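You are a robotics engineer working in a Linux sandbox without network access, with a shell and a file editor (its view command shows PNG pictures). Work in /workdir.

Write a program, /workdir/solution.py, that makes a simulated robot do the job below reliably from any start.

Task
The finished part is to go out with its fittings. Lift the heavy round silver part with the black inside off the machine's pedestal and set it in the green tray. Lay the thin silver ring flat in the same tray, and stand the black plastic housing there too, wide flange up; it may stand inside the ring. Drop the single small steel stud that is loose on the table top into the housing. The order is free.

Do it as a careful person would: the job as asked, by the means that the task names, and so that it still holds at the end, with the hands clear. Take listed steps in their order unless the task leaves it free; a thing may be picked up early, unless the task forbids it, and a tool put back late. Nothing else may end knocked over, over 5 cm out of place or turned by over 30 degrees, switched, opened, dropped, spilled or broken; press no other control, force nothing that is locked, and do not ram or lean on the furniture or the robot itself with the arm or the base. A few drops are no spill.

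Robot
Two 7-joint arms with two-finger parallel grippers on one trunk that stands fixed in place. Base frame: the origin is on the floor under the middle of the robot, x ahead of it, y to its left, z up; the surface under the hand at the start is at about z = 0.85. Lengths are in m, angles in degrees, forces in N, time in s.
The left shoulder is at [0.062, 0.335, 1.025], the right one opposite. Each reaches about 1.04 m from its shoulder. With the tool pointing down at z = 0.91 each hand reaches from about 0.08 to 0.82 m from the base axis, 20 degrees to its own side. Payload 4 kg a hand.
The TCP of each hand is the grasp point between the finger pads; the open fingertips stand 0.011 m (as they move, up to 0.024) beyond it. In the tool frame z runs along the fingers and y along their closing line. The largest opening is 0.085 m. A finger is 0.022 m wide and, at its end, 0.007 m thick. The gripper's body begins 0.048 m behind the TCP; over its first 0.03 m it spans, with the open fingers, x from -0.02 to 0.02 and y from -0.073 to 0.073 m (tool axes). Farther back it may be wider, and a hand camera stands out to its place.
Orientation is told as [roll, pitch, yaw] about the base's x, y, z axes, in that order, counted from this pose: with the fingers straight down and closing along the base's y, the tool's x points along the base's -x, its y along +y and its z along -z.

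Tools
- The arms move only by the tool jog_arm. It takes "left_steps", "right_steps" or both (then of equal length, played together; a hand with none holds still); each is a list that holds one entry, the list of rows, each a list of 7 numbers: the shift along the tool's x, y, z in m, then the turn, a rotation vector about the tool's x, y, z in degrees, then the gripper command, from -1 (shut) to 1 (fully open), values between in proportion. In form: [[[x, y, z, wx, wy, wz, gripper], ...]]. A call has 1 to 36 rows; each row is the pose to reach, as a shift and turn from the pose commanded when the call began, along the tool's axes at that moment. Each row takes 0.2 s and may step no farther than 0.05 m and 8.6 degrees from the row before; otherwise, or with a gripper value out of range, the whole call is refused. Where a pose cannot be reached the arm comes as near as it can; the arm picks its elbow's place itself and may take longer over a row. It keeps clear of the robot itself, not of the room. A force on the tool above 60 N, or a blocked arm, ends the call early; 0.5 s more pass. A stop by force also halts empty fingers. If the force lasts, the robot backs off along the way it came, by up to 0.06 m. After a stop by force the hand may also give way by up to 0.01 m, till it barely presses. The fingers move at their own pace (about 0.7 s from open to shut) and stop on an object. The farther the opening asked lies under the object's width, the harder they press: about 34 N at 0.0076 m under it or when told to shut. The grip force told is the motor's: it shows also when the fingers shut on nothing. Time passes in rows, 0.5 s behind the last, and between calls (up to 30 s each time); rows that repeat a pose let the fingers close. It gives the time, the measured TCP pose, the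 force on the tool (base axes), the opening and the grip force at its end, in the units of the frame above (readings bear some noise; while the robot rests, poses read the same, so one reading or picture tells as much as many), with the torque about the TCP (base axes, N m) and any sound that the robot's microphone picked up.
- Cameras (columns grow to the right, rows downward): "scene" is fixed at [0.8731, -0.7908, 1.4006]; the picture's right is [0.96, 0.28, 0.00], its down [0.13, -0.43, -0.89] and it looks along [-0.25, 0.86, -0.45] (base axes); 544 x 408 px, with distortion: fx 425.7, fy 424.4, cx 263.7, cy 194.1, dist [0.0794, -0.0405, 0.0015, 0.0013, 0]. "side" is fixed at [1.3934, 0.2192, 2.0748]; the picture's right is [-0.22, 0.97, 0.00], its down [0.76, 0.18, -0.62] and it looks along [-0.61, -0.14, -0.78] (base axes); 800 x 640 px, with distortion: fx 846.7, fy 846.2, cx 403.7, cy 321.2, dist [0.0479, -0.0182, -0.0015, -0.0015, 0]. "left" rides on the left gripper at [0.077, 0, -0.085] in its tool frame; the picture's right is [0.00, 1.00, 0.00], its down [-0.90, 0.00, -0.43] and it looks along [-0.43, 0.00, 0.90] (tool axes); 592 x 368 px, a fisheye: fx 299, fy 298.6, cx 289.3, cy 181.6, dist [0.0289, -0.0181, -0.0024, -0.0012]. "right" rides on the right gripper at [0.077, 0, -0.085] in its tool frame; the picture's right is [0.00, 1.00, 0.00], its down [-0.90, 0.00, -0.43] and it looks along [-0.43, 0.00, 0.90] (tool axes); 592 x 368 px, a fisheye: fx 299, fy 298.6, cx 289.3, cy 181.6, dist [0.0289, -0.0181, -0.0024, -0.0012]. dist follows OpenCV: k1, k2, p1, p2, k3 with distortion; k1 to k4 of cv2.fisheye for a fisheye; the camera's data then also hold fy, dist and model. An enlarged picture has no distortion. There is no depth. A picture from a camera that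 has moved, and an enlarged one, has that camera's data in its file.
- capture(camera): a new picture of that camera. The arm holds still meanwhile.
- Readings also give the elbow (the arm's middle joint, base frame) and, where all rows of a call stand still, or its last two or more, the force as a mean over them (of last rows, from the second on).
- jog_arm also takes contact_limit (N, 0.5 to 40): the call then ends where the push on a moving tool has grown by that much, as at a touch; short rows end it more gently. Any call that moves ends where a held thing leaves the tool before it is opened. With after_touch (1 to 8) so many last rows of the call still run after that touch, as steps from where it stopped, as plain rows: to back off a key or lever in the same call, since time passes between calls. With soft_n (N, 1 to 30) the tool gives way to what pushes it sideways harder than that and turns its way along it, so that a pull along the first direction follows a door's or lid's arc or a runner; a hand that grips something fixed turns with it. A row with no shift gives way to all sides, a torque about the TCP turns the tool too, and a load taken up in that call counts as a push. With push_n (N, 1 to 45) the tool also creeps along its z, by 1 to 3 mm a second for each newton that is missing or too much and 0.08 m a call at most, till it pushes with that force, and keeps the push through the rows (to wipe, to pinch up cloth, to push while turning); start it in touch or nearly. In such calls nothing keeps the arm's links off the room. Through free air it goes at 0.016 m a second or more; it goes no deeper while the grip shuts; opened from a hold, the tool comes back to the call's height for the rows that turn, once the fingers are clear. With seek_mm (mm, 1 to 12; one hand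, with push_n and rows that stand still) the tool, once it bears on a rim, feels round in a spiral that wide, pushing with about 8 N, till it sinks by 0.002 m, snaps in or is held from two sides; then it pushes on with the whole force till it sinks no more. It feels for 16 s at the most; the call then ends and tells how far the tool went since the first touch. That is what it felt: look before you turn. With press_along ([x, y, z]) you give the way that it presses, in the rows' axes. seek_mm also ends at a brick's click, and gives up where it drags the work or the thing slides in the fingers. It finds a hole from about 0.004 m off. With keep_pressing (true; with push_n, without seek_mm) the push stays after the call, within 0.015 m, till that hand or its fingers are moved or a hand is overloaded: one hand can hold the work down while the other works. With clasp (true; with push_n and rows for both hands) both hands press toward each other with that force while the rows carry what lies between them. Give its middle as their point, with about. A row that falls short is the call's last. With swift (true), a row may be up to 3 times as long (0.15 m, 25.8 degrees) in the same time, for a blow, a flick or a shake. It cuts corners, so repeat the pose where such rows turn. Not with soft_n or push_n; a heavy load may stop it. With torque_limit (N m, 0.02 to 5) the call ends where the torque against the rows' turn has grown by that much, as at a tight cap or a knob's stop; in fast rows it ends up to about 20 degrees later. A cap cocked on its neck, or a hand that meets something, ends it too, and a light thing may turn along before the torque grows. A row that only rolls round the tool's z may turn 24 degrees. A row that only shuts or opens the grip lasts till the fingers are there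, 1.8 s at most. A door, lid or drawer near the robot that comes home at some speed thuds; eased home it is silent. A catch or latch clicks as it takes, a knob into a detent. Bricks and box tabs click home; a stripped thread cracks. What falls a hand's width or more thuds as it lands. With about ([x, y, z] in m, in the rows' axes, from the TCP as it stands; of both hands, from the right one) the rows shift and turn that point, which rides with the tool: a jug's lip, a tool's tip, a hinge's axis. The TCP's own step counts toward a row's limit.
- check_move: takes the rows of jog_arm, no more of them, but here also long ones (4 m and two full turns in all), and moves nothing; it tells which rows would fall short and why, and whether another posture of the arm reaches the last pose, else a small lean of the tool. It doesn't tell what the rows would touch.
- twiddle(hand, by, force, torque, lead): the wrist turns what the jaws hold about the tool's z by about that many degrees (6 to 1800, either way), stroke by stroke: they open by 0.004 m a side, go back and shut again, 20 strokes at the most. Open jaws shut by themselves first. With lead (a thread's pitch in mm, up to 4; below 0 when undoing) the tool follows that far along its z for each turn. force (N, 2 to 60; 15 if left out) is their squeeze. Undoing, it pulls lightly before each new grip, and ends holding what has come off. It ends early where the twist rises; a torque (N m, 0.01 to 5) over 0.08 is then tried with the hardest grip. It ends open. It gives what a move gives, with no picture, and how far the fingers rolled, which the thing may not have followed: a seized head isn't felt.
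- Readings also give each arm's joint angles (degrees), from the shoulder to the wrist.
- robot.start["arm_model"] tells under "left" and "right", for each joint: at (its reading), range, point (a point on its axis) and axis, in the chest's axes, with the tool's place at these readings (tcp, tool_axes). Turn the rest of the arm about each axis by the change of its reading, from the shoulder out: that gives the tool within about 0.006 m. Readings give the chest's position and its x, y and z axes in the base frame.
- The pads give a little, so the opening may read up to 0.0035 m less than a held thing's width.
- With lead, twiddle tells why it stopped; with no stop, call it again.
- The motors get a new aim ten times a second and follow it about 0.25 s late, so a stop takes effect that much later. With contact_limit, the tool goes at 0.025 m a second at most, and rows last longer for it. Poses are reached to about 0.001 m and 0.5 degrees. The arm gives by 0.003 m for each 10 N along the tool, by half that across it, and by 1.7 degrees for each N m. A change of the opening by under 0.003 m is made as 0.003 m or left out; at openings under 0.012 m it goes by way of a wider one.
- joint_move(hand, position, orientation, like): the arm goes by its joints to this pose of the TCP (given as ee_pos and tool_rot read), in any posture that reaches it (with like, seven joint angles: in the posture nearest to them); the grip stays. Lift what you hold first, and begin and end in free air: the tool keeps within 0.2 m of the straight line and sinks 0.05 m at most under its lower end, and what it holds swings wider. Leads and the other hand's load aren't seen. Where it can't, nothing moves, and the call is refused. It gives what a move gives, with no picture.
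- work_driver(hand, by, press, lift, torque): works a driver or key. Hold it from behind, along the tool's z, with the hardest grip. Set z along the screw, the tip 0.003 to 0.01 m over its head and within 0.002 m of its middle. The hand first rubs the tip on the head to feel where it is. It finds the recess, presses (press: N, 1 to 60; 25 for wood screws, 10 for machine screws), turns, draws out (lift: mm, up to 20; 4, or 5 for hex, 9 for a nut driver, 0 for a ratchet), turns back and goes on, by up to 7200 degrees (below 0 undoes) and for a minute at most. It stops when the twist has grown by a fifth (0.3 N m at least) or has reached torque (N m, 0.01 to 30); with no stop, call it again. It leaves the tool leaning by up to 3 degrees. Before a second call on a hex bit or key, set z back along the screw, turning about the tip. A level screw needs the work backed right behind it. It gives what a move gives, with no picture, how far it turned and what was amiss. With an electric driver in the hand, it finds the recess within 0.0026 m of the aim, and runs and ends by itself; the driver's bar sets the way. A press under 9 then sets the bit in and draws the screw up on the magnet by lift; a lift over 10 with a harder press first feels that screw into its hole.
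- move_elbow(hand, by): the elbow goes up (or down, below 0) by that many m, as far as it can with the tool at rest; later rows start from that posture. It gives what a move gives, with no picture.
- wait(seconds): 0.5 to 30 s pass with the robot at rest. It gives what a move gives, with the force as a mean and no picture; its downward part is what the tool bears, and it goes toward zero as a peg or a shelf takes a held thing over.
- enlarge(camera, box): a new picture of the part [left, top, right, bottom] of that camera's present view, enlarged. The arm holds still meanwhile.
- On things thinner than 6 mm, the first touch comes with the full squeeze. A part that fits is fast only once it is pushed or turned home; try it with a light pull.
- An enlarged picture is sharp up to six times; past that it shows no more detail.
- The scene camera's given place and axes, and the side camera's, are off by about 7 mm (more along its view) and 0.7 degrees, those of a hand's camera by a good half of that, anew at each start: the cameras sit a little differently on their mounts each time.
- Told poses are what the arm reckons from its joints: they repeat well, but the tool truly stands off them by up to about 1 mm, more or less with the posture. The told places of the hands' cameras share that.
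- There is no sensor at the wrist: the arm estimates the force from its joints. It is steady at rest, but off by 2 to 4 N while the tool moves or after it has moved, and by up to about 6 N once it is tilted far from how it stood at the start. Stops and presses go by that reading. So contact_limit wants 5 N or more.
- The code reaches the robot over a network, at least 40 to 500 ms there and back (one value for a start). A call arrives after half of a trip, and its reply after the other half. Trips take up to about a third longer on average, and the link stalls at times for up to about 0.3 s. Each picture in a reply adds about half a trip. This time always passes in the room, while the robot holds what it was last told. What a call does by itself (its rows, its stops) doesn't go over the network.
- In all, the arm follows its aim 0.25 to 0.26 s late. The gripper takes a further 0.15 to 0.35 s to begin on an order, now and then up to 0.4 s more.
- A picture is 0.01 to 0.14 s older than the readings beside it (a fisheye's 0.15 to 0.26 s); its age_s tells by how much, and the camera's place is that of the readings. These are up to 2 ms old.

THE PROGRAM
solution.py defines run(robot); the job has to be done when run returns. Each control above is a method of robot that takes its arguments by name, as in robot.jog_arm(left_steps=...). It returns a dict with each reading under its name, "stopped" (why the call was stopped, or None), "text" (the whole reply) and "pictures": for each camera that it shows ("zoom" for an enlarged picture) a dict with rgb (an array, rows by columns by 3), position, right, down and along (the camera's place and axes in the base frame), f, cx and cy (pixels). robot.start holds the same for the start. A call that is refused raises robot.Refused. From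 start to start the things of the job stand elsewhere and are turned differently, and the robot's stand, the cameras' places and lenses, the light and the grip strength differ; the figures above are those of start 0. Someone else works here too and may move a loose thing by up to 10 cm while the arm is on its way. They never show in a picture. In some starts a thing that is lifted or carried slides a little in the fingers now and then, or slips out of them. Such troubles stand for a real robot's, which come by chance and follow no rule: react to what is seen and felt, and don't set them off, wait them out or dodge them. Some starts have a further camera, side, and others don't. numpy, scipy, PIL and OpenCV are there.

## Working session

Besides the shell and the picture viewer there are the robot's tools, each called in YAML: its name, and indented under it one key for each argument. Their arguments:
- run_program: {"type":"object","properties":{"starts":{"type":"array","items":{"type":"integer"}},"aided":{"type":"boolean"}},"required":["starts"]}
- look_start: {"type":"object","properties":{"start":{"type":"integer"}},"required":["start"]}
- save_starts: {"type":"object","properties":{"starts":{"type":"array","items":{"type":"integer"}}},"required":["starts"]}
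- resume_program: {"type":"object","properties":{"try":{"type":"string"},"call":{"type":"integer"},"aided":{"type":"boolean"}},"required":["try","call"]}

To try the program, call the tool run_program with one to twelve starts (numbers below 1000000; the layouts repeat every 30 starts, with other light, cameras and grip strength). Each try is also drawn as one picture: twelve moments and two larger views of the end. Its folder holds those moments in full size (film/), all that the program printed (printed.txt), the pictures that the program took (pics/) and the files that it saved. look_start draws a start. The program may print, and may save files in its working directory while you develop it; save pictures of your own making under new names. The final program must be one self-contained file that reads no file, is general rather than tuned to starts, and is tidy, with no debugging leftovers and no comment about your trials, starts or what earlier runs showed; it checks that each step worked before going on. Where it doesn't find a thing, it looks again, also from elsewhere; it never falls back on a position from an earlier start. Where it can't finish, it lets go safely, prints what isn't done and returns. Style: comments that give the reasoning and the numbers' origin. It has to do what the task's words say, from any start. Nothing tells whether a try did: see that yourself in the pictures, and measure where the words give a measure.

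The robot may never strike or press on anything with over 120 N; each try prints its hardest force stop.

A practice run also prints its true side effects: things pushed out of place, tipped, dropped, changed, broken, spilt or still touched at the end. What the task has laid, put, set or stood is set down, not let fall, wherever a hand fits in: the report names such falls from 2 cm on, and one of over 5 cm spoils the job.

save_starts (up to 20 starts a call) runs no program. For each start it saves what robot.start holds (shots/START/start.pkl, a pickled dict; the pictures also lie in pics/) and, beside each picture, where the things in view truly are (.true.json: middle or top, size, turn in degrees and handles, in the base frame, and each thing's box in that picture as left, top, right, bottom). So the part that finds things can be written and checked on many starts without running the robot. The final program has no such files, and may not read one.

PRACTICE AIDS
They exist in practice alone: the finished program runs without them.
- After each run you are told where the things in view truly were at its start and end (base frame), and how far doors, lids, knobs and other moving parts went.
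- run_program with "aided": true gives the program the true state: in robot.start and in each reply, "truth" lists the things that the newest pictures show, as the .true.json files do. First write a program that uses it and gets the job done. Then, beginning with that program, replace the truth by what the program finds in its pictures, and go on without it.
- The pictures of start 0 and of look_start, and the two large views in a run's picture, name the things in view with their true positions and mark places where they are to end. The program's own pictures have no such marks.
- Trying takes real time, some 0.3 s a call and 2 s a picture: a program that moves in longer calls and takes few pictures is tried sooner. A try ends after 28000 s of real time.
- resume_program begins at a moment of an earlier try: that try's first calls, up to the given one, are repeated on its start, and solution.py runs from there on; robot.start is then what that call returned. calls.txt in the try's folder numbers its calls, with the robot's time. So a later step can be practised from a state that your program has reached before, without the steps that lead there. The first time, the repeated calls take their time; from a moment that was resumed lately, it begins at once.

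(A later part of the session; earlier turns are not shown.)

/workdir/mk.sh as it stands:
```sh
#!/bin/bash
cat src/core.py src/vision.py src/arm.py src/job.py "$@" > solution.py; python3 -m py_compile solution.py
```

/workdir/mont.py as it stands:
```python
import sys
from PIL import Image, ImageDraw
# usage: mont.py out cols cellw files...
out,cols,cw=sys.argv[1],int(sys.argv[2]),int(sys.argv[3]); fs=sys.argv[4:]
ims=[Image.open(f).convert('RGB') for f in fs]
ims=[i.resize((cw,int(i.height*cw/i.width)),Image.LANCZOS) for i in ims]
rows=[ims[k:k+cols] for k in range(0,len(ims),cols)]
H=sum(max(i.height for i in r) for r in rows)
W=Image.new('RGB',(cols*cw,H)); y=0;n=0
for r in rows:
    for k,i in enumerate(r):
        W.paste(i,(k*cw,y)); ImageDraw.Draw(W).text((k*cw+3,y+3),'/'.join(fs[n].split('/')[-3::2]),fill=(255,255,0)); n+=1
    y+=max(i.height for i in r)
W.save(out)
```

View /workdir/runs/062_start137/film.png

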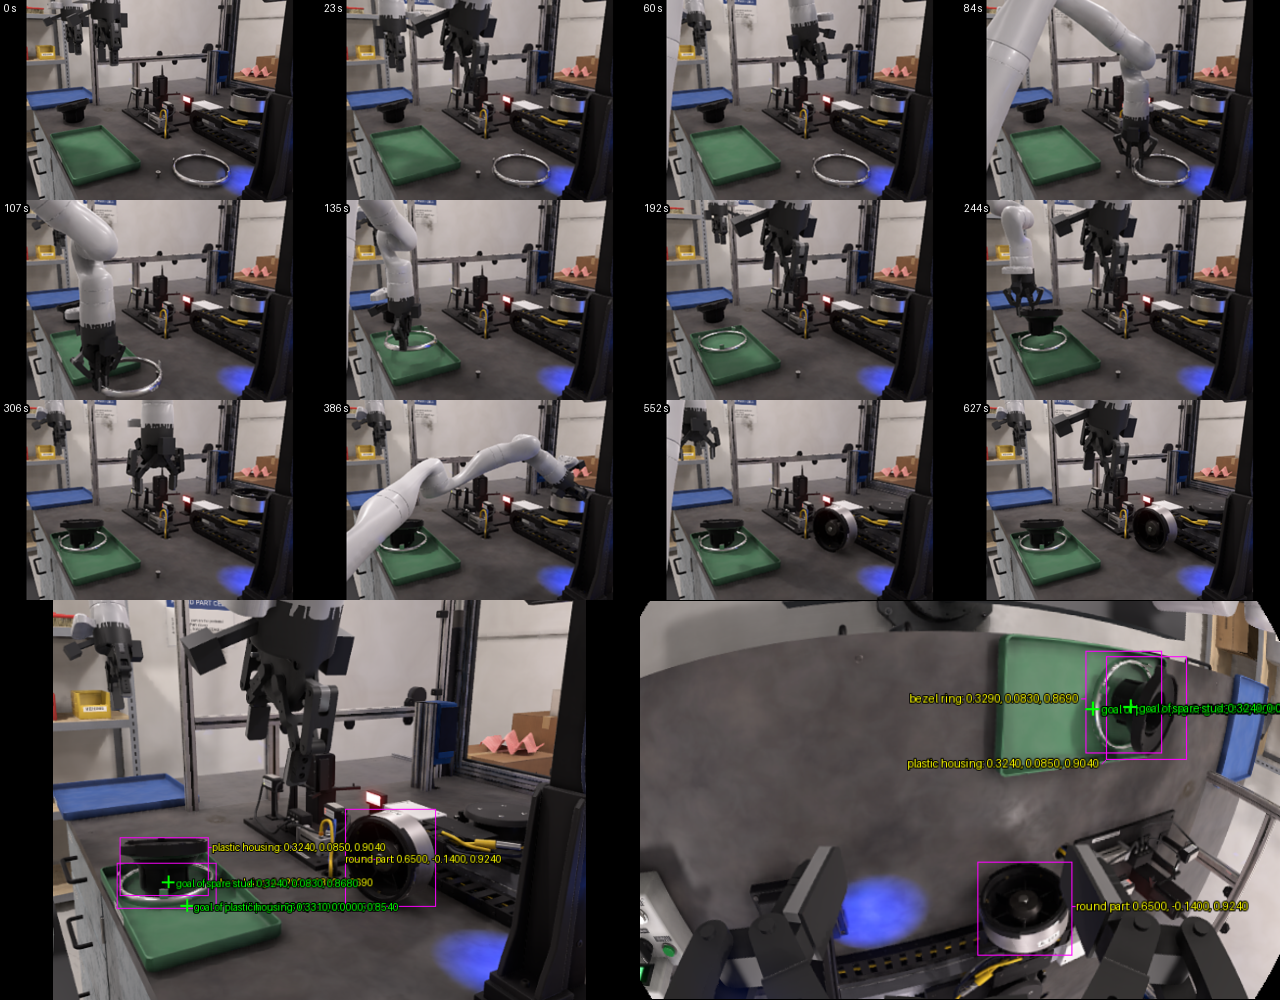

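```bash
cd /workdir && sed -n '235,353p' runs/062_start137/calls.txt | awk '{printf "%s:%s:%s ",$1,$2,$4} END{print ""}'; ls runs/062_start137/pics | grep png | tail -32 | tr '\n' ' '; cat debug.py
```

```text
235:367.1:wait 236:367.4:capture 237:368.2:enlarge 238:369.6:jog_arm 239:370.8:wait 240:371.1:capture 241:371.4:enlarge 242:377.3:move_elbow 243:378.6:wait 244:378.8:capture 245:381.1:jog_arm 246:382.8:jog_arm 247:386.0:jog_arm 248:388.0:jog_arm 249:392.5:jog_arm 250:394.7:jog_arm 251:396.2:jog_arm 252:398.3:jog_arm 253:399.6:wait 254:399.8:capture 255:400.6:enlarge 256:401.8:jog_arm 257:403.1:wait 258:403.5:capture 259:404.0:enlarge 260:406.6:move_elbow 261:407.9:wait 262:408.1:capture 263:410.0:jog_arm 264:411.3:jog_arm 265:415.0:jog_arm 266:417.2:jog_arm 267:418.6:jog_arm 268:419.5:jog_arm 269:420.4:jog_arm 270:422.1:jog_arm 271:424.1:jog_arm 272:425.2:jog_arm 273:426.5:jog_arm 274:427.6:jog_arm 275:428.6:jog_arm 276:432.1:jog_arm 277:434.3:jog_arm 278:436.2:jog_arm 279:438.2:jog_arm 280:443.9:joint_move 281:445.1:wait 282:445.3:capture 283:458.3:jog_arm 284:459.6:jog_arm 285:460.9:wait 286:461.1:capture 287:461.4:enlarge 288:465.3:jog_arm 289:466.8:jog_arm 290:468.0:wait 291:468.3:capture 292:468.6:enlarge 293:474.6:jog_arm 294:475.9:wait 295:476.1:capture 296:488.5:jog_arm 297:489.7:wait 298:490.0:capture 299:500.8:jog_arm 300:502.0:wait 301:502.2:capture 302:515.5:jog_arm 303:516.9:wait 304:517.1:capture 305:529.2:jog_arm 306:530.5:wait 307:530.7:capture 308:531.0:enlarge 309:534.3:jog_arm 310:535.5:wait 311:535.7:capture 312:536.1:enlarge 313:540.9:jog_arm 314:542.1:wait 315:542.3:capture 316:552.1:jog_arm 317:553.3:wait 318:553.5:capture 319:553.8:enlarge 320:557.1:jog_arm 321:558.4:wait 322:558.6:capture 323:558.9:enlarge 324:566.0:jog_arm 325:568.2:jog_arm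 326:569.5:joint_move 327:574.6:jog_arm 328:576.4:jog_arm 329:577.6:wait 330:577.8:capture 331:583.8:jog_arm 332:585.0:wait 333:585.2:capture 334:585.7:enlarge 335:589.0:jog_arm 336:590.1:wait 337:590.4:capture 338:590.7:enlarge 339:600.6:wait 340:600.8:capture 341:606.2:jog_arm 342:608.0:jog_arm 343:609.0:joint_move 344:612.5:jog_arm 345:613.6:jog_arm 346:617.0:joint_move 347:618.1:jog_arm 348:619.4:wait 349:619.7:capture 350:620.1:enlarge 351:624.9:jog_arm 352:626.1:joint_move 353:627.1:joint_move 
283_left.png 294_right.png 295_zoom.png 298_right.png 299_zoom.png 303_left.png 324_right.png 329_right.png 330_zoom.png 334_right.png 335_zoom.png 338_right.png 342_right.png 345_right.png 349_right.png 352_right.png 353_zoom.png 356_right.png 357_zoom.png 360_right.png 364_right.png 365_zoom.png 368_right.png 369_zoom.png 376_left.png 380_left.png 381_zoom.png 384_left.png 385_zoom.png 387_right.png 397_right.png 398_zoom.png 

# ---- development hooks
STUD_NAME="stud"
def _p(*a):
    with open('log.txt','a') as f: print(*a,file=f)
np.set_printoptions(precision=4,suppress=True,linewidth=220)
TRUTH={}; NOW=[0.0]
NAMES={'green tray':'outfeed tray','ring':'bezel ring','housing':'plastic housing','round part':'round part','stud':'spare stud'}
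def _t(t): return f"[{t['centre'][0]:.3f},{t['centre'][1]:.3f},{t['centre'][2]:.3f}] t{t.get('tilt')} y{t.get('yaw')}"
def note(tag,name,pose,*more):
    t=TRUTH.get(NAMES[name])
    _p(f"{NOW[0]:6.1f} {tag} {name}:",pose and f"{pose.origin} t{pose.tilt:.1f} y{pose.yaw:.1f}",*[np.round(np.asarray(m,float),4) for m in more],'| true',t and _t(t))
LASTS=[0.0]
_support=support
def support(*a):
    LASTS[0]=_support(*a); return LASTS[0]
_best_fit=best_fit; LASTF=[None,0]
def best_fit(*a):
    LASTF[:]=_best_fit(*a); return tuple(LASTF)
_search=search; LASTR=[None]
def search(*a):
    r=_search(*a); LASTR[0]=r[0]; return r
_fit=fit; LASTP=[None]
def fit(*a,**k):
    LASTP[0]=_fit(*a,**k); return LASTP[0]
def _wrap(owner,name,tell):
    f=globals()[name] if owner is None else getattr(owner,name)
    def g(*a,**k):
        LASTR[0]=None; r=f(*a,**k); tell(r,*a,**k); return r
    if owner is None: globals()[name]=g
    else: setattr(owner,name,g)
_wrap(None,'best_sighting',lambda r,view,shape,*a: note('sighting',shape.name,*LASTF))
_wrap(None,'unmoved',lambda r,view,shape,pose: note('unmoved',shape.name,LASTP[0],round(_support([view],shape,LASTP[0]),2),apart(LASTP[0].origin,pose.origin)))
_wrap(Job,'calibrate',lambda r,s,arm: note('calibrated',TRAY.name,s.tray,arm.mount,LASTS[0]))
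_wrap(Job,'watch_tray',lambda r,s,arm: LASTR[0] and note('watch',TRAY.name,s.tray))
_wrap(Job,'measure',lambda r,s,views,shape,guess: note('measured',shape.name,*LASTF))
_wrap(Job,'in_hand',lambda r,s,arm,shape,grip: note('in hand',shape.name,arm.hand@r.inverse(),LASTS[0],(arm.hand@r.inverse())(shape.middle)-(arm.hand@grip.inverse())(shape.middle)))
_wrap(Job,'ring_clears_tray',lambda r,s,arm,grip: LASTR[0] and note('droop',RING.name,LASTR[0],arm.held(grip).origin[2]-LASTR[0].origin[2],arm.width))
_wrap(Job,'ring_in_place',lambda r,s: note('arc',RING.name,LASTP[0],LASTS[0],r))
_wrap(Job,'measure_stud',lambda r,s,guess: note('stud',STUD_NAME,None if r is None else upright(r),guess))
_wrap(Job,'stud_inside',lambda r,s: note('inside',STUD_NAME,None,float(r)))
class Spy:
    def __init__(s,robot): s.robot=robot; s.start=robot.start; s.Refused=robot.Refused; s.n=0; s.j={}; s.take(robot.start)
    def take(s,r):
        NOW[0]=r.get('time_s',NOW[0])
        for t in r.get('truth',[]) or []:
            if 'centre' in t and t['name'] in NAMES.values() and 'size' in t: TRUTH[t['name']]=t
    def __getattr__(s,name):
        def call(**kw):
            try: r=getattr(s.robot,name)(**kw)
            except s.robot.Refused as e: _p('REFUSED',name,e); raise
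            s.n+=1; s.take(r)
            if name=='joint_move': _p(f"{NOW[0]:6.1f} #{s.n} jm",kw['hand'][0],np.round(kw['position'],2),np.round(s.j.get(kw['hand'],0)),'->',np.round(r[kw['hand']+'_joint angles']),r['stopped'] or '',np.round((np.array(r[kw['hand']+'_ee_pos'])-kw['position'])*1000,1))
            for h in ('left','right'):
                if h+'_joint angles' in r: s.j[h]=r[h+'_joint angles']
            if name in ('jog_arm','move_elbow'):
                side=kw.get('hand') or ('left' if 'left_steps' in kw else 'right')
                shut=name=='jog_arm' and kw[side+'_steps'][0][0][6]<-0.9
                oor='out of reach' in r['text']
                if shut or r['stopped'] or oor or name=='move_elbow' or 'sound' in r['text'].lower():
                    extra=[l for l in r['text'].split('\n') if 'sound' in l.lower() or 'out of reach' in l]
                    _p(f"{NOW[0]:6.1f}   #{s.n} {side[0]} {np.array(r[side+'_ee_pos'])} {r[side+'_tool_rot']} w{r[side+'_grip_width']} g{r[side+'_grip_force']} F{r[side+'_force']}",(r['stopped'] or '')[:90],[e.replace('hand out of reach, approached as far as the arm can','OOR')[:150] for e in extra] or '', np.round(r[side+'_joint angles']).astype(int).tolist())
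            return r
        return call
_run=run
def run(robot): _run(Spy(robot))
```

```bash
cd /workdir && cp solution.py final_v9.py && ./mk.sh debug.py && d=runs/062_start137/pics && python3 mont.py m.png 3 520 $d/299_zoom.png $d/324_right.png $d/330_zoom.png $d/335_zoom.png $d/338_right.png $d/353_zoom.png; grep -l "left:" runs/*/log.txt | wc -l; cat dg.sh; cat x13.py x14.py x15.py | head -150
```

```text
0
#!/bin/bash
# dg.sh NNN : one line a run
for d in runs/$1_start*; do f=$d/log.txt
echo "$(basename $d) ring:$(grep -c 'sighting ring' $f) hous:$(grep -c 'sighting housing' $f) stud:$(grep -c ' stud stud' $f) part:$(grep -c 'sighting round' $f) None:$(grep -c ': None [0-9.]* |' $f) left:$(grep -c 'left the tool' $f) sound:$(grep -ci 'sound' $f) oor:$(grep -c OOR $f) ref:$(grep -c REFUSED $f) blk:$(grep -c blocked $f) minsup:$(grep measured $f | sed 's/ |.*//' | awk '{print $NF}' | sort -n | head -1) $(cat $d/printed.txt | cut -c1-60)"; done

def _run(robot):
    job=Job(robot)
    job.calibrate(job.right)
    try: job.lay_ring()
    except Trouble as t: print(t)
    job.right.stand_by()

def _run(robot):
    job=Job(robot); arm=job.right
    job.calibrate(job.right)
    rng=np.random.default_rng(int(robot.start['left_ee_pos'][0]*1e4))
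    real=job.ring_clears_tray; state={}
    def patched(arm,grip):
        y=job.tray.local(arm.held(grip).origin)[0]
        if state['at'] is not None and y>state['at']:
            state['at']=None; _p('=== jerk at',round(y,3)); up=arm.aim; w=arm.width
            for d in (0.07,0.1,0.14,0.148,0.148,0.148):
                row=[*arm.aim.local(arm.aim.origin+d*UP).tolist(),0,0,0,-1]
                arm.read(robot.jog_arm(right_steps=[[row,row]],swift=True)); arm.aim=arm.aim.raised(d)
                arm.look(); t=TRUTH['bezel ring']['tilt']; _p('   jerk',d,t,arm.width)
                arm.move(up,step=0.015)
                if t>9 or arm.width<0.003: break
            return True   # it is noticed one leg later
        return real(arm,grip)
    job.ring_clears_tray=patched
    for at_ in rng.permutation([-0.22,-0.19,-0.14]):
        state['at']=at_+rng.uniform(-0.02,0.02)
        try: job.lay_ring()
        except Trouble as t: print(t); _p('TROUBLE',t); break
        _p('=== laid; tray',_t(TRUTH['outfeed tray']))
        ring=job.poses[RING]; side=job.ring_side(ring,[]); grip=job.ring_grip(ring,side)
        if job.pick(arm,ring@grip,0.036*UP,0.025,(0.004,0.013),lambda v:True):
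            arm.carry(lifted(ring)@grip,upright([ring.origin[0],-0.25,TABLE+CARRY],ring.yaw)@grip,upright([0.56,-0.27,TABLE+CARRY],rng.uniform(130,260)-side)@grip)
            job.set_down(arm,RING,grip,0.025,0.036*UP)
    arm.stand_by()

def _run(robot):
    job=Job(robot); arm=job.right
    job.calibrate(job.right)
    rng=np.random.default_rng(int(robot.start['left_ee_pos'][0]*1e4))
    state={'x':0.72}; job.calibrate(job.left); job.lay_ring()
    play=arm.play
    def patched(poses,touch=None):
        if state['x'] and arm.opening==0 and arm.width>0.05 and poses[-1].origin[0]<state['x']:
            n=next(i for i,p in enumerate(poses) if p.origin[0]<state['x']); state['x']=None
            play(poses[:n+1],touch); _p('=== drop at',arm.hand.origin)
            arm.opening=0.07; play([arm.aim]*3); arm.opening=0; play([arm.aim]*3)
            arm.look(); _p('=== lies',_t(TRUTH['round part']))
            return False
        return play(poses,touch)
    arm.play=patched
    try: job.set_part()
    except Trouble as t: print(t); _p('TROUBLE',t)
    arm.stand_by()
```

View /workdir/m.png

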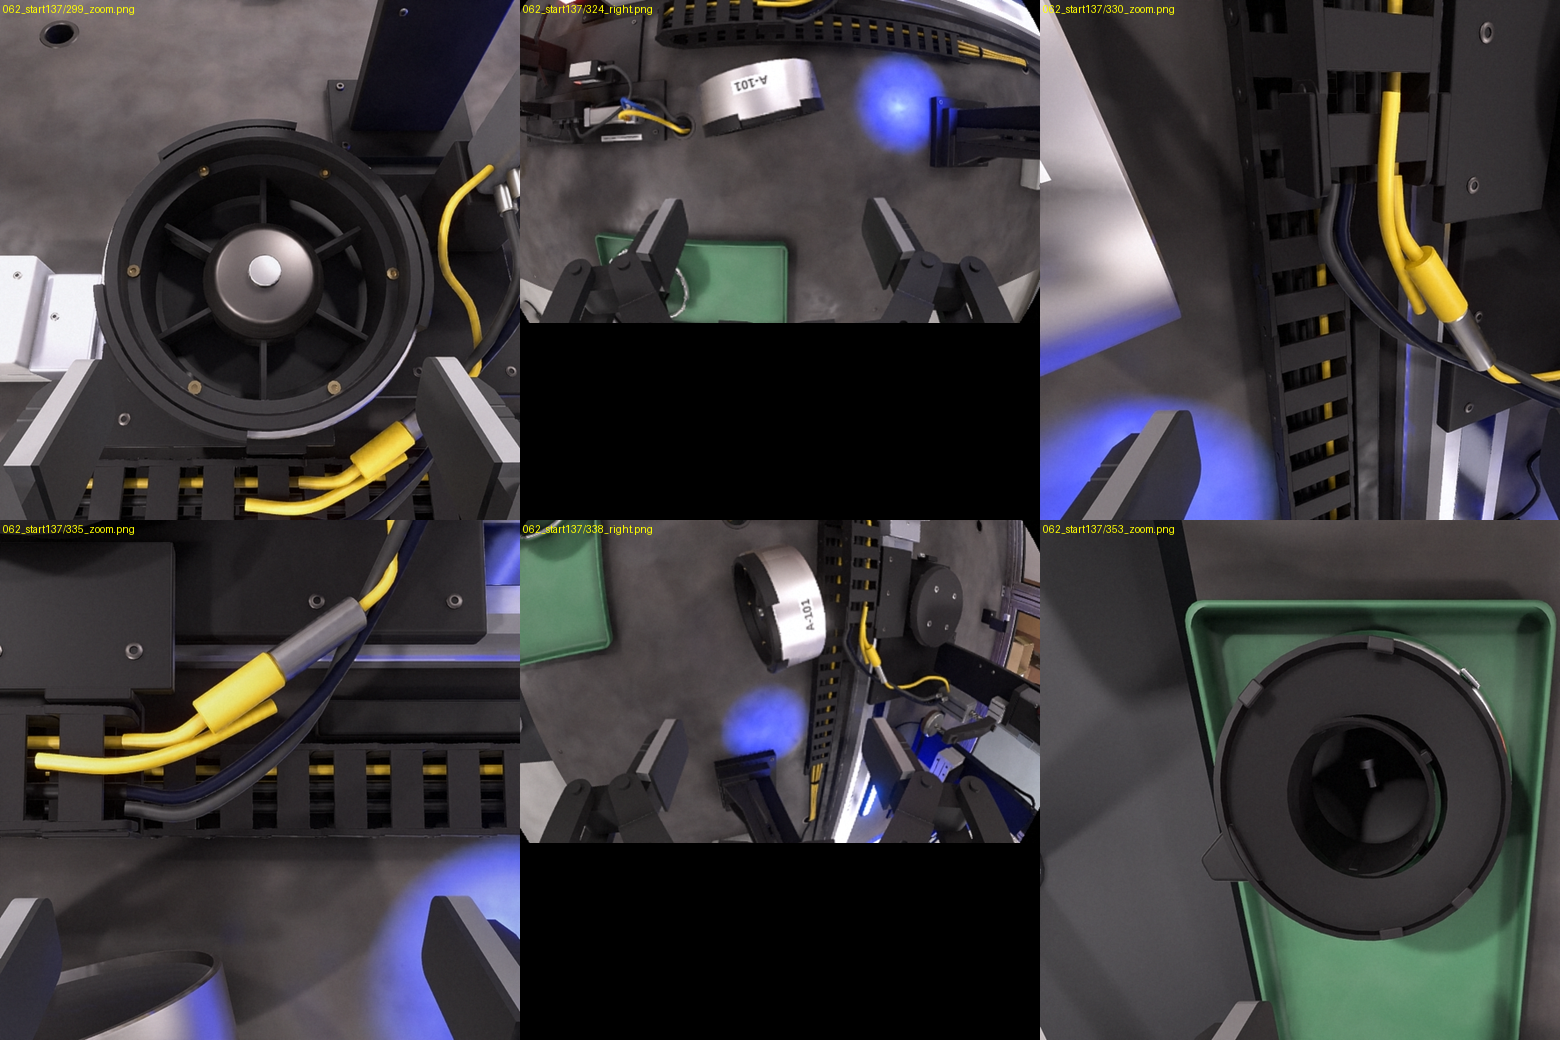

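run_program:
  starts: [137]

```text
start 137: the program ran to its end; ended at 589 s after 354 calls; force stops 0; side effects: none; picture: runs/063_start137/film.png
truly, at the start (base frame, m): round part middle [0.93, -0.135, 0.992], turned -90.0 degrees; outfeed tray top [0.331, 0.0, 0.854], turned -90.0 degrees; bezel ring middle [0.577, -0.275, 0.865], turned -94.0 degrees; plastic housing middle [0.361, 0.355, 0.9], turned 84.0 degrees; spare stud middle [0.447, -0.246, 0.86], turned 122.0 degrees; outfeed tray middle [0.331, 0.0, 0.862], turned -90.0 degrees
truly, at the end (base frame, m): round part middle [0.328, -0.094, 0.884], turned 45.0 degrees; outfeed tray top [0.331, 0.0, 0.854], turned -90.0 degrees; bezel ring middle [0.328, 0.083, 0.869], turned 19.0 degrees; plastic housing middle [0.324, 0.085, 0.904], turned 22.0 degrees; spare stud middle [0.328, 0.086, 0.868], turned 134.0 degrees
truly, parts that move: first chain link turns from -4 (shut) to 46 (open) degrees: 1.5 at the start, 1.5 to 2.7 on the way, 2.7 at the end; second chain link turns from -4 (shut) to 46 (open) degrees: -1.7 at the start, -4 to -1.7 on the way, -4 at the end; third chain link turns from -4 (shut) to 46 (open) degrees: 44.4 at the start, 44.4 to 45.4 on the way, 45.4 at the end; eighth chain link turns from -4 (shut) to 46 (open) degrees: 0 at the start, 0 to 0 on the way, 0 at the end; ninth chain link turns from -4 (shut) to 46 (open) degrees: 0 at the start, 0 to 0 on the way, 0 at the end; seventh chain link turns from -4 (shut) to 46 (open) degrees: -0 at the start, -0 to -0 on the way, -0 at the end; fourth chain link turns from -4 (shut) to 46 (open) degrees: 45.6 at the start, 45.6 to 45.6 on the way, 45.6 at the end; tenth chain link turns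 from -4 (shut) to 46 (open) degrees: 0 at the start, 0 to 0 on the way, 0 at the end
```

```bash
cd /workdir; grep -n "" runs/063_start137/log.txt | sed -n '/round part/,$p' | cut -c1-200 | head -70; echo; grep -H "left the tool" runs/*/log.txt | cut -c1-170 | awk -F'#' '{print $1, $2}' | grep -E " r \[" | tail -50
```

```text
98: 403.3 sighting round part: [ 0.9285 -0.1364  0.9641] t1.4 y12.1 0.8667 | true None
99: 406.9 measured round part: [ 0.9281 -0.1374  0.9637] t0.9 y-47.9 0.8583 | true None
100: 413.6   #261 r [ 0.8593 -0.1376  1.0896] [-0.2, 46.9, 179.8] w0.0853 g0.1 F[-1.6, -1.3, 0.6]   [44, 68, 104, 53, -90, 68, 14]
101: 422.4   #266 r [ 0.9124 -0.2002  1.0131] [-0.6, 52.0, 167.3] w0.0304 g0.4 F[-0.7, -3.2, 0.8] stopped in row 13 (right hand): the force on the tool changed by as much as was asked; the  [40, 78, 1
102: 424.1   #267 r [ 0.9124 -0.1998  1.0147] [-0.1, 51.5, 167.7] w0.0204 g30.7 F[0.4, -1.8, 2.0]   [40, 77, 104, 52, -90, 57, 2]
103: 428.7   #268 r [ 0.8827 -0.2169  1.0178] [0.5, 51.9, -171.9] w0.0185 g6.7 F[0.1, 2.5, 2.4]   [39, 71, 95, 69, -108, 61, 46]
104: 435.2 sighting round part: [ 0.8831 -0.1481  0.9695] t5.1 y149.6 0.8899 | true None
105: 438.8 measured round part: [ 0.8846 -0.1485  0.9677] t6.2 y-90.0 0.9174 | true None
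106: 441.9   #279 r [ 0.8084 -0.1503  1.0895] [0.5, 47.0, -179.5] w0.0853 g0.0 F[-1.8, -2.0, 0.6]   [51, 68, 108, 68, -92, 70, 23]
107: 452.6   #285 r [ 0.8776 -0.1509  1.0081] [-3.1, 37.4, 178.3] w0.0619 g30.9 F[1.0, -1.8, 2.3]   [35, 71, 99, 42, -92, 73, 9]
108: 453.9   #286 r [ 0.878  -0.1508  1.0083] [-2.9, 36.6, 178.4] w0.0619 g30.9 F[-1.0, -2.1, -9.9]   [34, 71, 99, 40, -92, 74, 8]
109: 454.9   #287 r [ 0.874  -0.1526  1.0079] [-2.9, 39.1, 178.7] w0.0619 g30.7 F[-1.2, -1.6, -8.1]   [37, 72, 100, 48, -94, 72, 13]
110: 455.8   #288 r [ 0.8697 -0.1545  1.0077] [-3.4, 41.5, 178.3] w0.0619 g30.3 F[-2.3, -2.1, -10.2]   [40, 72, 100, 54, -96, 69, 17]
111: 456.9   #289 r [ 0.8649 -0.1571  1.0128] [-3.4, 44.6, 178.3] w0.0619 g30.5 F[-1.8, -1.5, -12.2]   [43, 72, 100, 60, -97, 66, 21]
112: 458.8   #290 r [ 0.86   -0.1585  1.0241] [-3.5, 47.4, 178.0] w0.0619 g31.1 F[-3.3, -1.4, -12.6]   [45, 72, 101, 65, -99, 64, 24]
113: 460.0   #291 r [ 0.8602 -0.1587  1.0352] [-3.6, 47.4, 178.0] w0.0619 g30.7 F[-2.3, -1.5, -11.7]   [45, 72, 102, 64, -99, 66, 23]
114: 461.1   #292 r [ 0.8596 -0.159   1.0478] [-3.6, 47.4, 177.9] w0.0619 g30.8 F[-1.4, -2.8, -11.6]   [44, 71, 102, 62, -98, 66, 22]
115: 462.4   #293 r [ 0.8594 -0.1583  1.0597] [-3.6, 47.4, 178.0] w0.0619 g30.7 F[-0.7, -1.9, -11.7]   [44, 70, 103, 61, -97, 67, 21]
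116: 467.6   #294 r [ 0.6198 -0.1592  1.0621] [1.1, 31.5, -143.6] w0.0619 g30.9 F[-0.2, -0.7, -12.3]   [58, 54, 105, 91, -83, 93, 74]
117: 469.8   #295 r [ 0.6202 -0.1595  1.0625] [0.8, 31.7, -143.7] w0.0619 g30.9 F[-0.6, -1.3, -11.5]   [56, 31, 73, 91, -59, 64, 65]
118: 473.1   #296 r [ 0.6192 -0.1602  0.9372] [0.9, 31.7, -143.7] w0.0619 g30.7 F[-1.4, -1.0, -11.1]   [50, 38, 63, 104, -75, 52, 83]
119: 478.9   #297 r [ 0.4158 -0.1139  0.9371] [-1.1, 25.2, -86.6] w0.0619 g30.0 F[0.9, 0.1, -11.3]   [52, 26, 54, 112, -52, 66, 121]
120: 481.4   #298 r [ 0.3316 -0.0951  0.9367] [0.3, 31.9, -62.4] w0.0619 g30.4 F[-1.8, -1.4, -12.1]   [50, 23, 47, 118, -49, 71, 142]
121: 482.8   #299 r [ 0.3316 -0.0942  0.9367] [0.3, 31.8, -62.4] w0.0619 g30.6 F[-1.7, -1.0, -12.3]   [50, 23, 47, 118, -49, 71, 141]
122: 485.6 in hand round part: [ 0.3306 -0.0933  0.8916] t4.7 y26.7 0.9859 [-0.0013  0.0018 -0.0043] | true None
123: 488.7   #305 r [ 0.3329 -0.0962  0.941 ] [0.2, 36.1, -62.1] w0.0619 g30.2 F[-0.5, 0.7, -11.8]   [45, 25, 46, 117, -51, 75, 146]
124: 490.0   #306 r [ 0.3329 -0.0963  0.941 ] [0.2, 36.1, -62.1] w0.0619 g30.4 F[-0.7, 0.4, -12.1]   [45, 25, 46, 117, -51, 75, 146]
125: 493.0   #307 r [ 0.3329 -0.0967  0.9043] [0.3, 36.6, -61.8] w0.0619 g30.3 F[0.4, -1.0, 6.3]   [43, 30, 44, 120, -55, 73, 153]
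126: 507.9 #312 jm r [ 0.33 -0.09  1.17] [ 92.   9.  62.  78.  -7.  98. -31.] -> [ 42.   6.   2.  77.  -0.  97. -40.]  [ 0.3 -0.2 -0.1]
127: 509.2 sighting round part: [ 0.331  -0.0932  0.8598] t1.2 y87.3 0.8333 | true None
128: 519.3 measured round part: [ 0.3293 -0.092   0.8564] t1.1 y87.0 0.95 | true None
129: 531.7 #327 jm r [ 0.33 -0.36  1.17] [ 72. -23.  68.  90.   1.  97. 176.] -> [ 77. -28.  66.  90.   6.  97. 168.]  [0.  0.1 0.2]
130: 539.7 sighting housing: [0.3298 0.0882 0.8524] t1.6 y64.2 0.7953 | true None
131: 552.0 measured housing: [0.3312 0.087  0.8554] t0.5 y64.6 0.9175 | true None
132: 571.1 #344 jm l [0.33 0.36 1.17] [ 84. -34.  62.  90.  12.  98. 158.] -> [ 85. -35.  62.  90.  12.  99. 157.]  [ 0.2 -0.3 -0.3]
133: 579.2 #347 jm r [0.32 0.05 1.07] [ 76.   9.  39. 100. -30.  60.  64.] -> [ 30.   9. -16.  98. -19.  56.  54.]  [ 0.1 -0.1 -0.2]
134: 581.5 inside stud: None 1.0 | true None
135: 588.3 #353 jm r [ 0.33 -0.36  1.17] [ 72. -23.  69.  90.   1.  97. 176.] -> [ 77. -28.  66.  90.   6.  97. 168.]  [-0.3 -0.1 -0.3]
136: 589.4 #354 jm l [0.33 0.36 1.17] [ 85. -35.  62.  90.  12.  99. 157.] -> [ 86. -37.  61.  90.  14.  99. 155.]  [ 0.2 -0.1 -0.3]

runs/042_start23/log.txt: 152.1    96 r [ 0.5585 -0.227   0.9237] [-11.0, -0.1, -74.1] w0.0 g34.6 F[2.2, 0.9, 0.0] stopped in row 4 (right hand): the held thing left the 
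runs/042_start91/log.txt:  98.4    55 r [ 0.4311 -0.1582  0.9235] [-10.4, 0.0, -56.5] w0.0 g30.4 F[-0.5, 0.2, -2.0] stopped in row 10 (right hand): the held thing left th
runs/042_start96/log.txt: 402.2    233 r [ 0.409  -0.0422  0.9272] [-0.3, 33.4, -86.5] w0.0145 g41.4 F[0.9, 0.8, 0.7] stopped in row 5 (right hand): the held thing left t
runs/042_start97/log.txt: 373.4    217 r [ 0.8622 -0.1561  1.0488] [-3.4, 46.1, 178.7] w0.0248 g1.9 F[0.6, -0.2, 1.9] stopped in row 3 (right hand): the held thing left t
runs/042_start97/log.txt: 419.4    249 r [ 0.5642 -0.1651  0.9374] [2.0, 27.1, -127.7] w0.0515 g0.1 F[0.3, 0.0, 1.4] stopped in row 7 (right hand): the held thing left th
runs/042_start97/log.txt: 468.4    274 r [ 0.5915 -0.1738  0.9214] [-0.3, -0.3, -137.1] w0.0151 g26.5 F[-2.2, -0.8, 0.1] stopped in row 2 (right hand): the held thing lef
runs/042_start97/log.txt: 475.0    281 r [ 0.5917 -0.1742  0.9308] [0.1, 0.0, -137.1] w0.0 g22.1 F[-0.9, -1.4, -0.1] stopped in row 1 (right hand): the held thing left th
runs/043_start14/log.txt:  91.2    51 r [ 0.4847 -0.2428  0.9237] [-10.9, -0.1, -74.2] w0.0 g20.1 F[1.2, -0.6, -1.4] stopped in row 4 (right hand): the held thing left th
runs/043_start17/log.txt: 134.0    84 r [ 0.4243 -0.3901  0.8932] [-10.8, 0.0, -20.0] w0.0 g17.0 F[0.8, 0.4, 0.6] stopped in row 8 (right hand): the held thing left the t
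runs/043_start21/log.txt:  94.9    69 r [ 0.4251 -0.3896  0.9234] [13.0, 0.1, -19.8] w0.0 g14.9 F[0.5, -1.9, 1.2] stopped in row 3 (right hand): the held thing left the t
runs/043_start21/log.txt: 152.2    121 r [ 0.425  -0.3896  0.9229] [13.0, 0.0, -19.8] w0.0 g15.8 F[0.8, -0.5, 0.7] stopped in row 3 (right hand): the held thing left the 
runs/043_start23/log.txt:  88.6    57 r [ 0.5261 -0.2089  0.9227] [-10.0, 0.3, -59.4] w0.0 g34.3 F[3.1, 2.3, 1.3] stopped in row 6 (right hand): the held thing left the t
runs/044_start21/log.txt: 399.0    278 r [ 0.5064 -0.268   0.9206] [-11.2, -0.2, -75.2] w0.0 g15.8 F[0.5, -0.7, 0.4] stopped in row 4 (right hand): the held thing left th
runs/045_start95/log.txt: 150.5    120 r [ 0.4857 -0.2774  0.9751] [-6.8, 0.1, -91.7] w0.0 g16.8 F[1.1, -0.3, 0.3] stopped in row 2 (right hand): the held thing left the 
runs/045_start95/log.txt: 447.0    361 r [ 0.4943 -0.3179  1.0044] [-6.8, 0.1, -59.9] w0.0 g16.5 F[0.1, 0.5, 1.0] stopped in row 2 (right hand): the held thing left the t
runs/046_start14/log.txt:  63.8    38 r [ 0.5089 -0.2845  0.921 ] [-0.2, 0.0, -37.7] w0.0 g20.6 F[1.7, 0.6, -0.2] stopped in row 2 (right hand): the held thing left the t
runs/046_start21/log.txt:  55.1    41 r [ 0.5977 -0.2592  0.9211] [-0.1, 0.2, -32.7] w0.0 g14.5 F[0.9, -0.7, -1.2] stopped in row 2 (right hand): the held thing left the 
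runs/046_start21/log.txt:  55.8    42 r [ 0.5977 -0.2592  0.921 ] [-0.1, 0.2, -32.7] w0.0 g14.4 F[0.6, -0.2, -0.5] stopped in row 1 (right hand): the held thing left the 
runs/047_start95/log.txt: 122.4    96 r [ 0.349  -0.2717  0.9091] [-1.2, -0.1, -42.7] w0.0 g18.6 F[0.4, 0.2, 3.2] stopped in row 4 (right hand): the held thing left the t
runs/047_start95/log.txt: 288.8    229 r [ 0.3715 -0.142   0.92  ] [0.4, 0.2, -21.7] w0.0 g18.5 F[0.0, 0.5, -0.2] stopped in row 14 (right hand): the held thing left the 
runs/047_start95/log.txt: 402.2    317 r [ 0.3701 -0.0334  0.9202] [0.0, -0.3, -21.2] w0.0 g18.1 F[-0.1, -1.6, 0.5] stopped in row 2 (right hand): the held thing left the
runs/047_start95/log.txt: 402.8    318 r [ 0.3701 -0.0334  0.9203] [0.0, -0.3, -21.2] w0.0 g18.5 F[-0.1, -1.7, 0.5] stopped in row 1 (right hand): the held thing left the
runs/048_start17/log.txt:  62.9    37 r [ 0.5179 -0.2224  0.9208] [-0.1, -0.3, -132.4] w0.0 g17.8 F[0.7, 1.3, 1.9] stopped in row 2 (right hand): the held thing left the 
runs/048_start17/log.txt: 136.0    81 r [ 0.5036 -0.2946  0.8976] [-7.0, 0.0, -74.9] w0.0 g15.3 F[-0.7, 1.0, 2.5] stopped in row 1 (right hand): the held thing left the t
runs/048_start17/log.txt: 485.2    315 r [ 0.3042 -0.0091  0.921 ] [0.2, 0.3, -20.5] w0.0 g17.5 F[0.9, 1.0, 2.1] stopped in row 5 (right hand): the held thing left the to
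runs/050_start40/log.txt: 189.9    116 r [ 0.52   -0.167   0.9204] [0.2, 0.1, -40.3] w0.0 g33.0 F[0.2, 0.8, 0.3] stopped in row 2 (right hand): the held thing left the to
runs/051_start35/log.txt: 380.6    272 r [ 0.4032 -0.117   0.9097] [-0.1, -0.2, -90.0] w0.0 g33.9 F[-0.9, -1.4, -0.1] stopped in row 5 (right hand): the held thing left t
runs/052_start35/log.txt: 502.7    350 r [ 0.5471 -0.1337  0.9416] [1.0, 28.7, -123.9] w0.0 g31.4 F[1.2, 0.4, 0.2] stopped in row 2 (right hand): the held thing left the 
runs/053_start30/log.txt: 516.2    342 r [ 0.8597 -0.1588  1.0572] [-4.5, 45.7, 177.6] w0.0071 g2.2 F[-1.3, 0.9, -0.3] stopped in row 2 (right hand): the held thing left 
runs/053_start30/log.txt: 561.5    371 r [ 0.5519 -0.1481  0.9409] [1.3, 29.1, -124.7] w0.0 g28.9 F[-0.2, 0.0, 0.8] stopped in row 8 (right hand): the held thing left the
runs/053_start30/log.txt: 570.3    376 r [ 0.5511 -0.1481  0.9604] [1.1, 29.0, -124.8] w0.0 g31.5 F[-0.8, 1.6, 0.6] stopped in row 3 (right hand): the held thing left the
runs/053_start32/log.txt: 531.8    304 r [ 0.4613 -0.0537  0.9428] [0.5, 29.6, -100.3] w0.0 g16.9 F[-0.6, 2.2, 1.2] stopped in row 3 (right hand): the held thing left the
runs/053_start36/log.txt: 504.9    302 r [ 0.536  -0.0842  0.9564] [0.9, 28.1, -121.3] w0.0 g27.4 F[-1.5, -0.5, -1.3] stopped in row 3 (right hand): the held thing left t
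runs/053_start38/log.txt: 433.6    305 r [ 0.4315 -0.0974  0.9426] [-6.4, 32.7, -94.4] w0.0 g20.6 F[-0.2, 0.4, 2.5] stopped in row 3 (right hand): the held thing left the
runs/056_start180/log.txt: 445.8    287 r [ 0.8627 -0.1585  1.07  ] [-3.8, 46.0, 178.5] w0.0 g19.8 F[-1.1, 1.9, 2.1] stopped in row 3 (right hand): the held thing left th
runs/056_start187/log.txt: 430.8    312 r [ 0.8622 -0.1573  1.0349] [-4.6, 45.8, 177.4] w0.016 g8.1 F[0.2, 0.1, -0.1] stopped in row 1 (right hand): the held thing left t
runs/056_start188/log.txt: 720.2    367 r [ 0.4106 -0.0995  0.9287] [-0.7, 33.7, -84.4] w0.0092 g2.5 F[-0.7, -4.1, 11.1] stopped in row 7 (right hand): the held thing lef
runs/057_start196/log.txt:  80.9    58 r [ 0.4775 -0.2825  0.9202] [0.0, -0.1, -29.8] w0.0 g33.3 F[2.3, -0.5, 0.7] stopped in row 2 (right hand): the held thing left the 
runs/057_start202/log.txt: 100.0    54 r [ 0.5871 -0.2416  0.9205] [-0.1, -0.1, -68.9] w0.0 g19.3 F[-1.9, 0.9, -0.1] stopped in row 2 (right hand): the held thing left th
runs/059_start201/log.txt: 124.2    84 r [ 0.358  -0.3081  0.9101] [0.0, 0.1, -90.1] w0.0 g18.0 F[-0.9, 0.5, 1.3] stopped in row 17 (right hand): the held thing left the 
runs/059_start201/log.txt: 385.4    250 r [ 0.4105 -0.3219  0.9098] [0.0, -0.1, -89.9] w0.0 g18.6 F[0.0, -0.9, 1.7] stopped in row 10 (right hand): the held thing left th
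runs/059_start204/log.txt:  91.0    61 r [ 0.3981 -0.3479  0.9098] [-0.1, 0.2, -89.9] w0.0 g35.2 F[-2.5, -1.7, 0.6] stopped in row 21 (right hand): the held thing left th
runs/059_start204/log.txt: 363.1    244 r [ 0.3333 -0.2749  0.9105] [0.2, 0.0, -89.8] w0.0 g35.3 F[-0.3, -1.7, 0.9] stopped in row 7 (right hand): the held thing left the
runs/059_start95/log.txt: 117.8    83 r [ 0.3808 -0.3299  0.9101] [-0.1, 0.0, -90.1] w0.0 g18.3 F[0.1, -0.3, 1.1] stopped in row 20 (right hand): the held thing left the 
runs/059_start95/log.txt: 142.9    103 r [ 0.3132 -0.2668  0.9104] [0.1, -0.1, -90.4] w0.0 g19.2 F[1.1, -0.7, 0.8] stopped in row 9 (right hand): the held thing left the 
runs/059_start95/log.txt: 169.6    123 r [ 0.3377 -0.2881  0.9099] [-0.1, 0.1, -90.2] w0.0 g18.2 F[0.1, 0.8, -0.5] stopped in row 14 (right hand): the held thing left the
runs/059_start95/log.txt: 237.0    168 r [ 0.4274 -0.3555  0.9096] [0.0, 0.0, -90.2] w0.0 g18.6 F[0.2, -0.8, 0.2] stopped in row 7 (right hand): the held thing left the t
runs/059_start95/log.txt: 269.9    190 r [ 0.3476 -0.2982  0.9107] [-0.2, 0.3, -90.1] w0.0 g17.1 F[-1.4, 1.1, 1.4] stopped in row 21 (right hand): the held thing left the
runs/059_start95/log.txt: 296.1    210 r [ 0.3576 -0.3088  0.9098] [-0.1, 0.2, -90.2] w0.0 g18.5 F[-1.3, 0.6, 0.3] stopped in row 12 (right hand): the held thing left the
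runs/059_start95/log.txt: 332.5    233 r [ 0.4002 -0.3001  0.8968] [4.1, 21.9, -166.8] w0.0 g18.6 F[0.2, -1.1, 0.0] stopped in row 4 (right hand): the held thing left the
```

```bash
cd /workdir && grep -H -B1 "=== lies" runs/*/log.txt runs/*/printed.txt 2>/dev/null | grep -E "===" | cut -c1-150; grep -H "=== drop part" runs/*/log.txt | cut -c1-140; cat x17.py | head -40; cat shots/0/*true.json 2>/dev/null | head -c 1500; ls shots | head -50 | tr '\n' ' '
```

```text
runs/049_start30/log.txt:=== lies [0.632,-0.144,0.893] t11 y-56.0
runs/049_start31/log.txt:=== lies [0.652,-0.143,0.896] t8 y-63.0
runs/049_start32/log.txt:=== lies [0.679,-0.138,0.921] t40 y-66.0
runs/049_start33/log.txt:=== lies [0.662,-0.167,0.897] t8 y-55.0
runs/049_start35/log.txt:=== lies [0.811,-0.155,0.987] t10 y-72.0
runs/049_start36/log.txt:=== lies [0.712,-0.124,0.931] t62 y-84.0
runs/049_start37/log.txt:=== lies [0.572,-0.169,0.892] t171 y-102.0
runs/049_start38/log.txt:=== lies [0.783,-0.152,0.979] t4 y-72.0
runs/049_start39/log.txt:=== lies [0.687,-0.242,0.923] t40 y-91.0
runs/049_start40/log.txt:=== lies [0.708,-0.153,0.895] t11 y-53.0
runs/050_start40/log.txt:=== lies [0.738,-0.113,0.923] t44 y-67.0
runs/050_start58/log.txt:=== lies [0.719,-0.209,0.880] t0 y-62.0
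runs/052_start35/log.txt:=== drop part at [ 0.5468 -0.1337  0.9356]
runs/053_start30/log.txt:=== drop part at [ 0.5519 -0.1481  0.9409]
runs/053_start31/log.txt:=== drop part at [ 0.5212 -0.1265  0.937 ]
runs/053_start32/log.txt:=== drop part at [ 0.4593 -0.0528  0.9357]
runs/053_start33/log.txt:=== drop part at [ 0.5555 -0.1853  0.9399]
runs/053_start36/log.txt:=== drop part at [ 0.5364 -0.0846  0.9364]
runs/053_start37/log.txt:=== drop part at [ 0.3932 -0.1068  0.9375]
runs/053_start38/log.txt:=== drop part at [ 0.4258 -0.0951  0.9374]
runs/053_start39/log.txt:=== drop part at [ 0.5834 -0.1944  0.9411]

hoses_inside=lambda views,ring: False
def _run(robot):
    job=Job(robot); arm=job.right
    job.calibrate(arm)
    ring=job.find(arm,RING,[[0.58,-0.18]])
    side=job.ring_side(ring,[]); grip=job.ring_grip(ring,side)
    _p('side',side,(ring.yaw+side)%360)
    if not job.pick(arm,ring@grip,0.036*UP,0.025,(0.004,0.013),lambda v:True): _p('no grip'); return
    def rep(tag,pic=False):
        r=robot.wait(seconds=0.5)
        if pic: arm.look()
        t=TRUTH['bezel ring']
        _p(tag,r['right_ee_pos'],r['right_grip_width'],r['right_force'],r['right_ft_torque'],_t(t) if pic else ''); return np.array(r['right_force'])
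    F0=rep('start',True); home=arm.aim
    for name,d,n in (('-y',[0,-0.003,0],10),('-x',[-0.003,0,0],10),('up',[0,0,0.004],12)):
        arm.move(home.raised(0.002),step=0.004)
        for k in range(n):
            ok=arm.move(arm.aim.moved_to(arm.aim.origin+d),step=0.002)
            F=rep(f'{name}{k} {ok}',k%3==2)
            if not ok or np.linalg.norm(F-F0)>9: break
        rep('end '+name,True)
        robot.enlarge(camera='scene',box=[200,170,340,300])
    arm.move(home,step=0.004); arm.jaws(0.025); arm.move(arm.aim.raised(0.04))
0 1 10 11 12 13 14 15 16 17 18 19 2 20 21 22 23 24 25 26 27 28 29 3 4 5 6 7 8 9 
```

```bash
cd /workdir && cat off.py | head -60; cat runs/062_start137/pics/324_right.json; python3 mont.py m.png 2 780 runs/062_start137/pics/{324,329,334,338,342,345}_right.png
```

```text
exec(open('src/core.py').read()); exec(open('src/vision.py').read()); from dev import *
import time,sys
np.set_printoptions(suppress=True,linewidth=200,precision=4)
def V(L,k,M=np.zeros(6)): return View(L[k],M,L[k]['opening'])
MM=pickle.load(open('v/mounts.pkl','rb'))
def err(p,t,dy=0,off=np.zeros(3)):
    o=p(off); return f"({(o[0]-t['centre'][0])*1000:5.1f},{(o[1]-t['centre'][1])*1000:5.1f},{(o[2]-.85)*1000:5.1f}) t{p.tilt:4.1f} y{wrap(p.yaw-t['yaw']-dy):6.1f}"
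{"position": [0.6156, -0.1589, 1.2614], "right": [-0.0044, -1.0, 0.0008], "down": [-0.9942, 0.0045, 0.1074], "along": [-0.1074, -0.0003, -0.9942], "f": 299.0, "cx": 289.3, "cy": 181.6, "fy": 298.6, "dist": [0.0289, -0.0181, -0.0024, -0.0012], "model": "fisheye", "age_s": 0.198}
```

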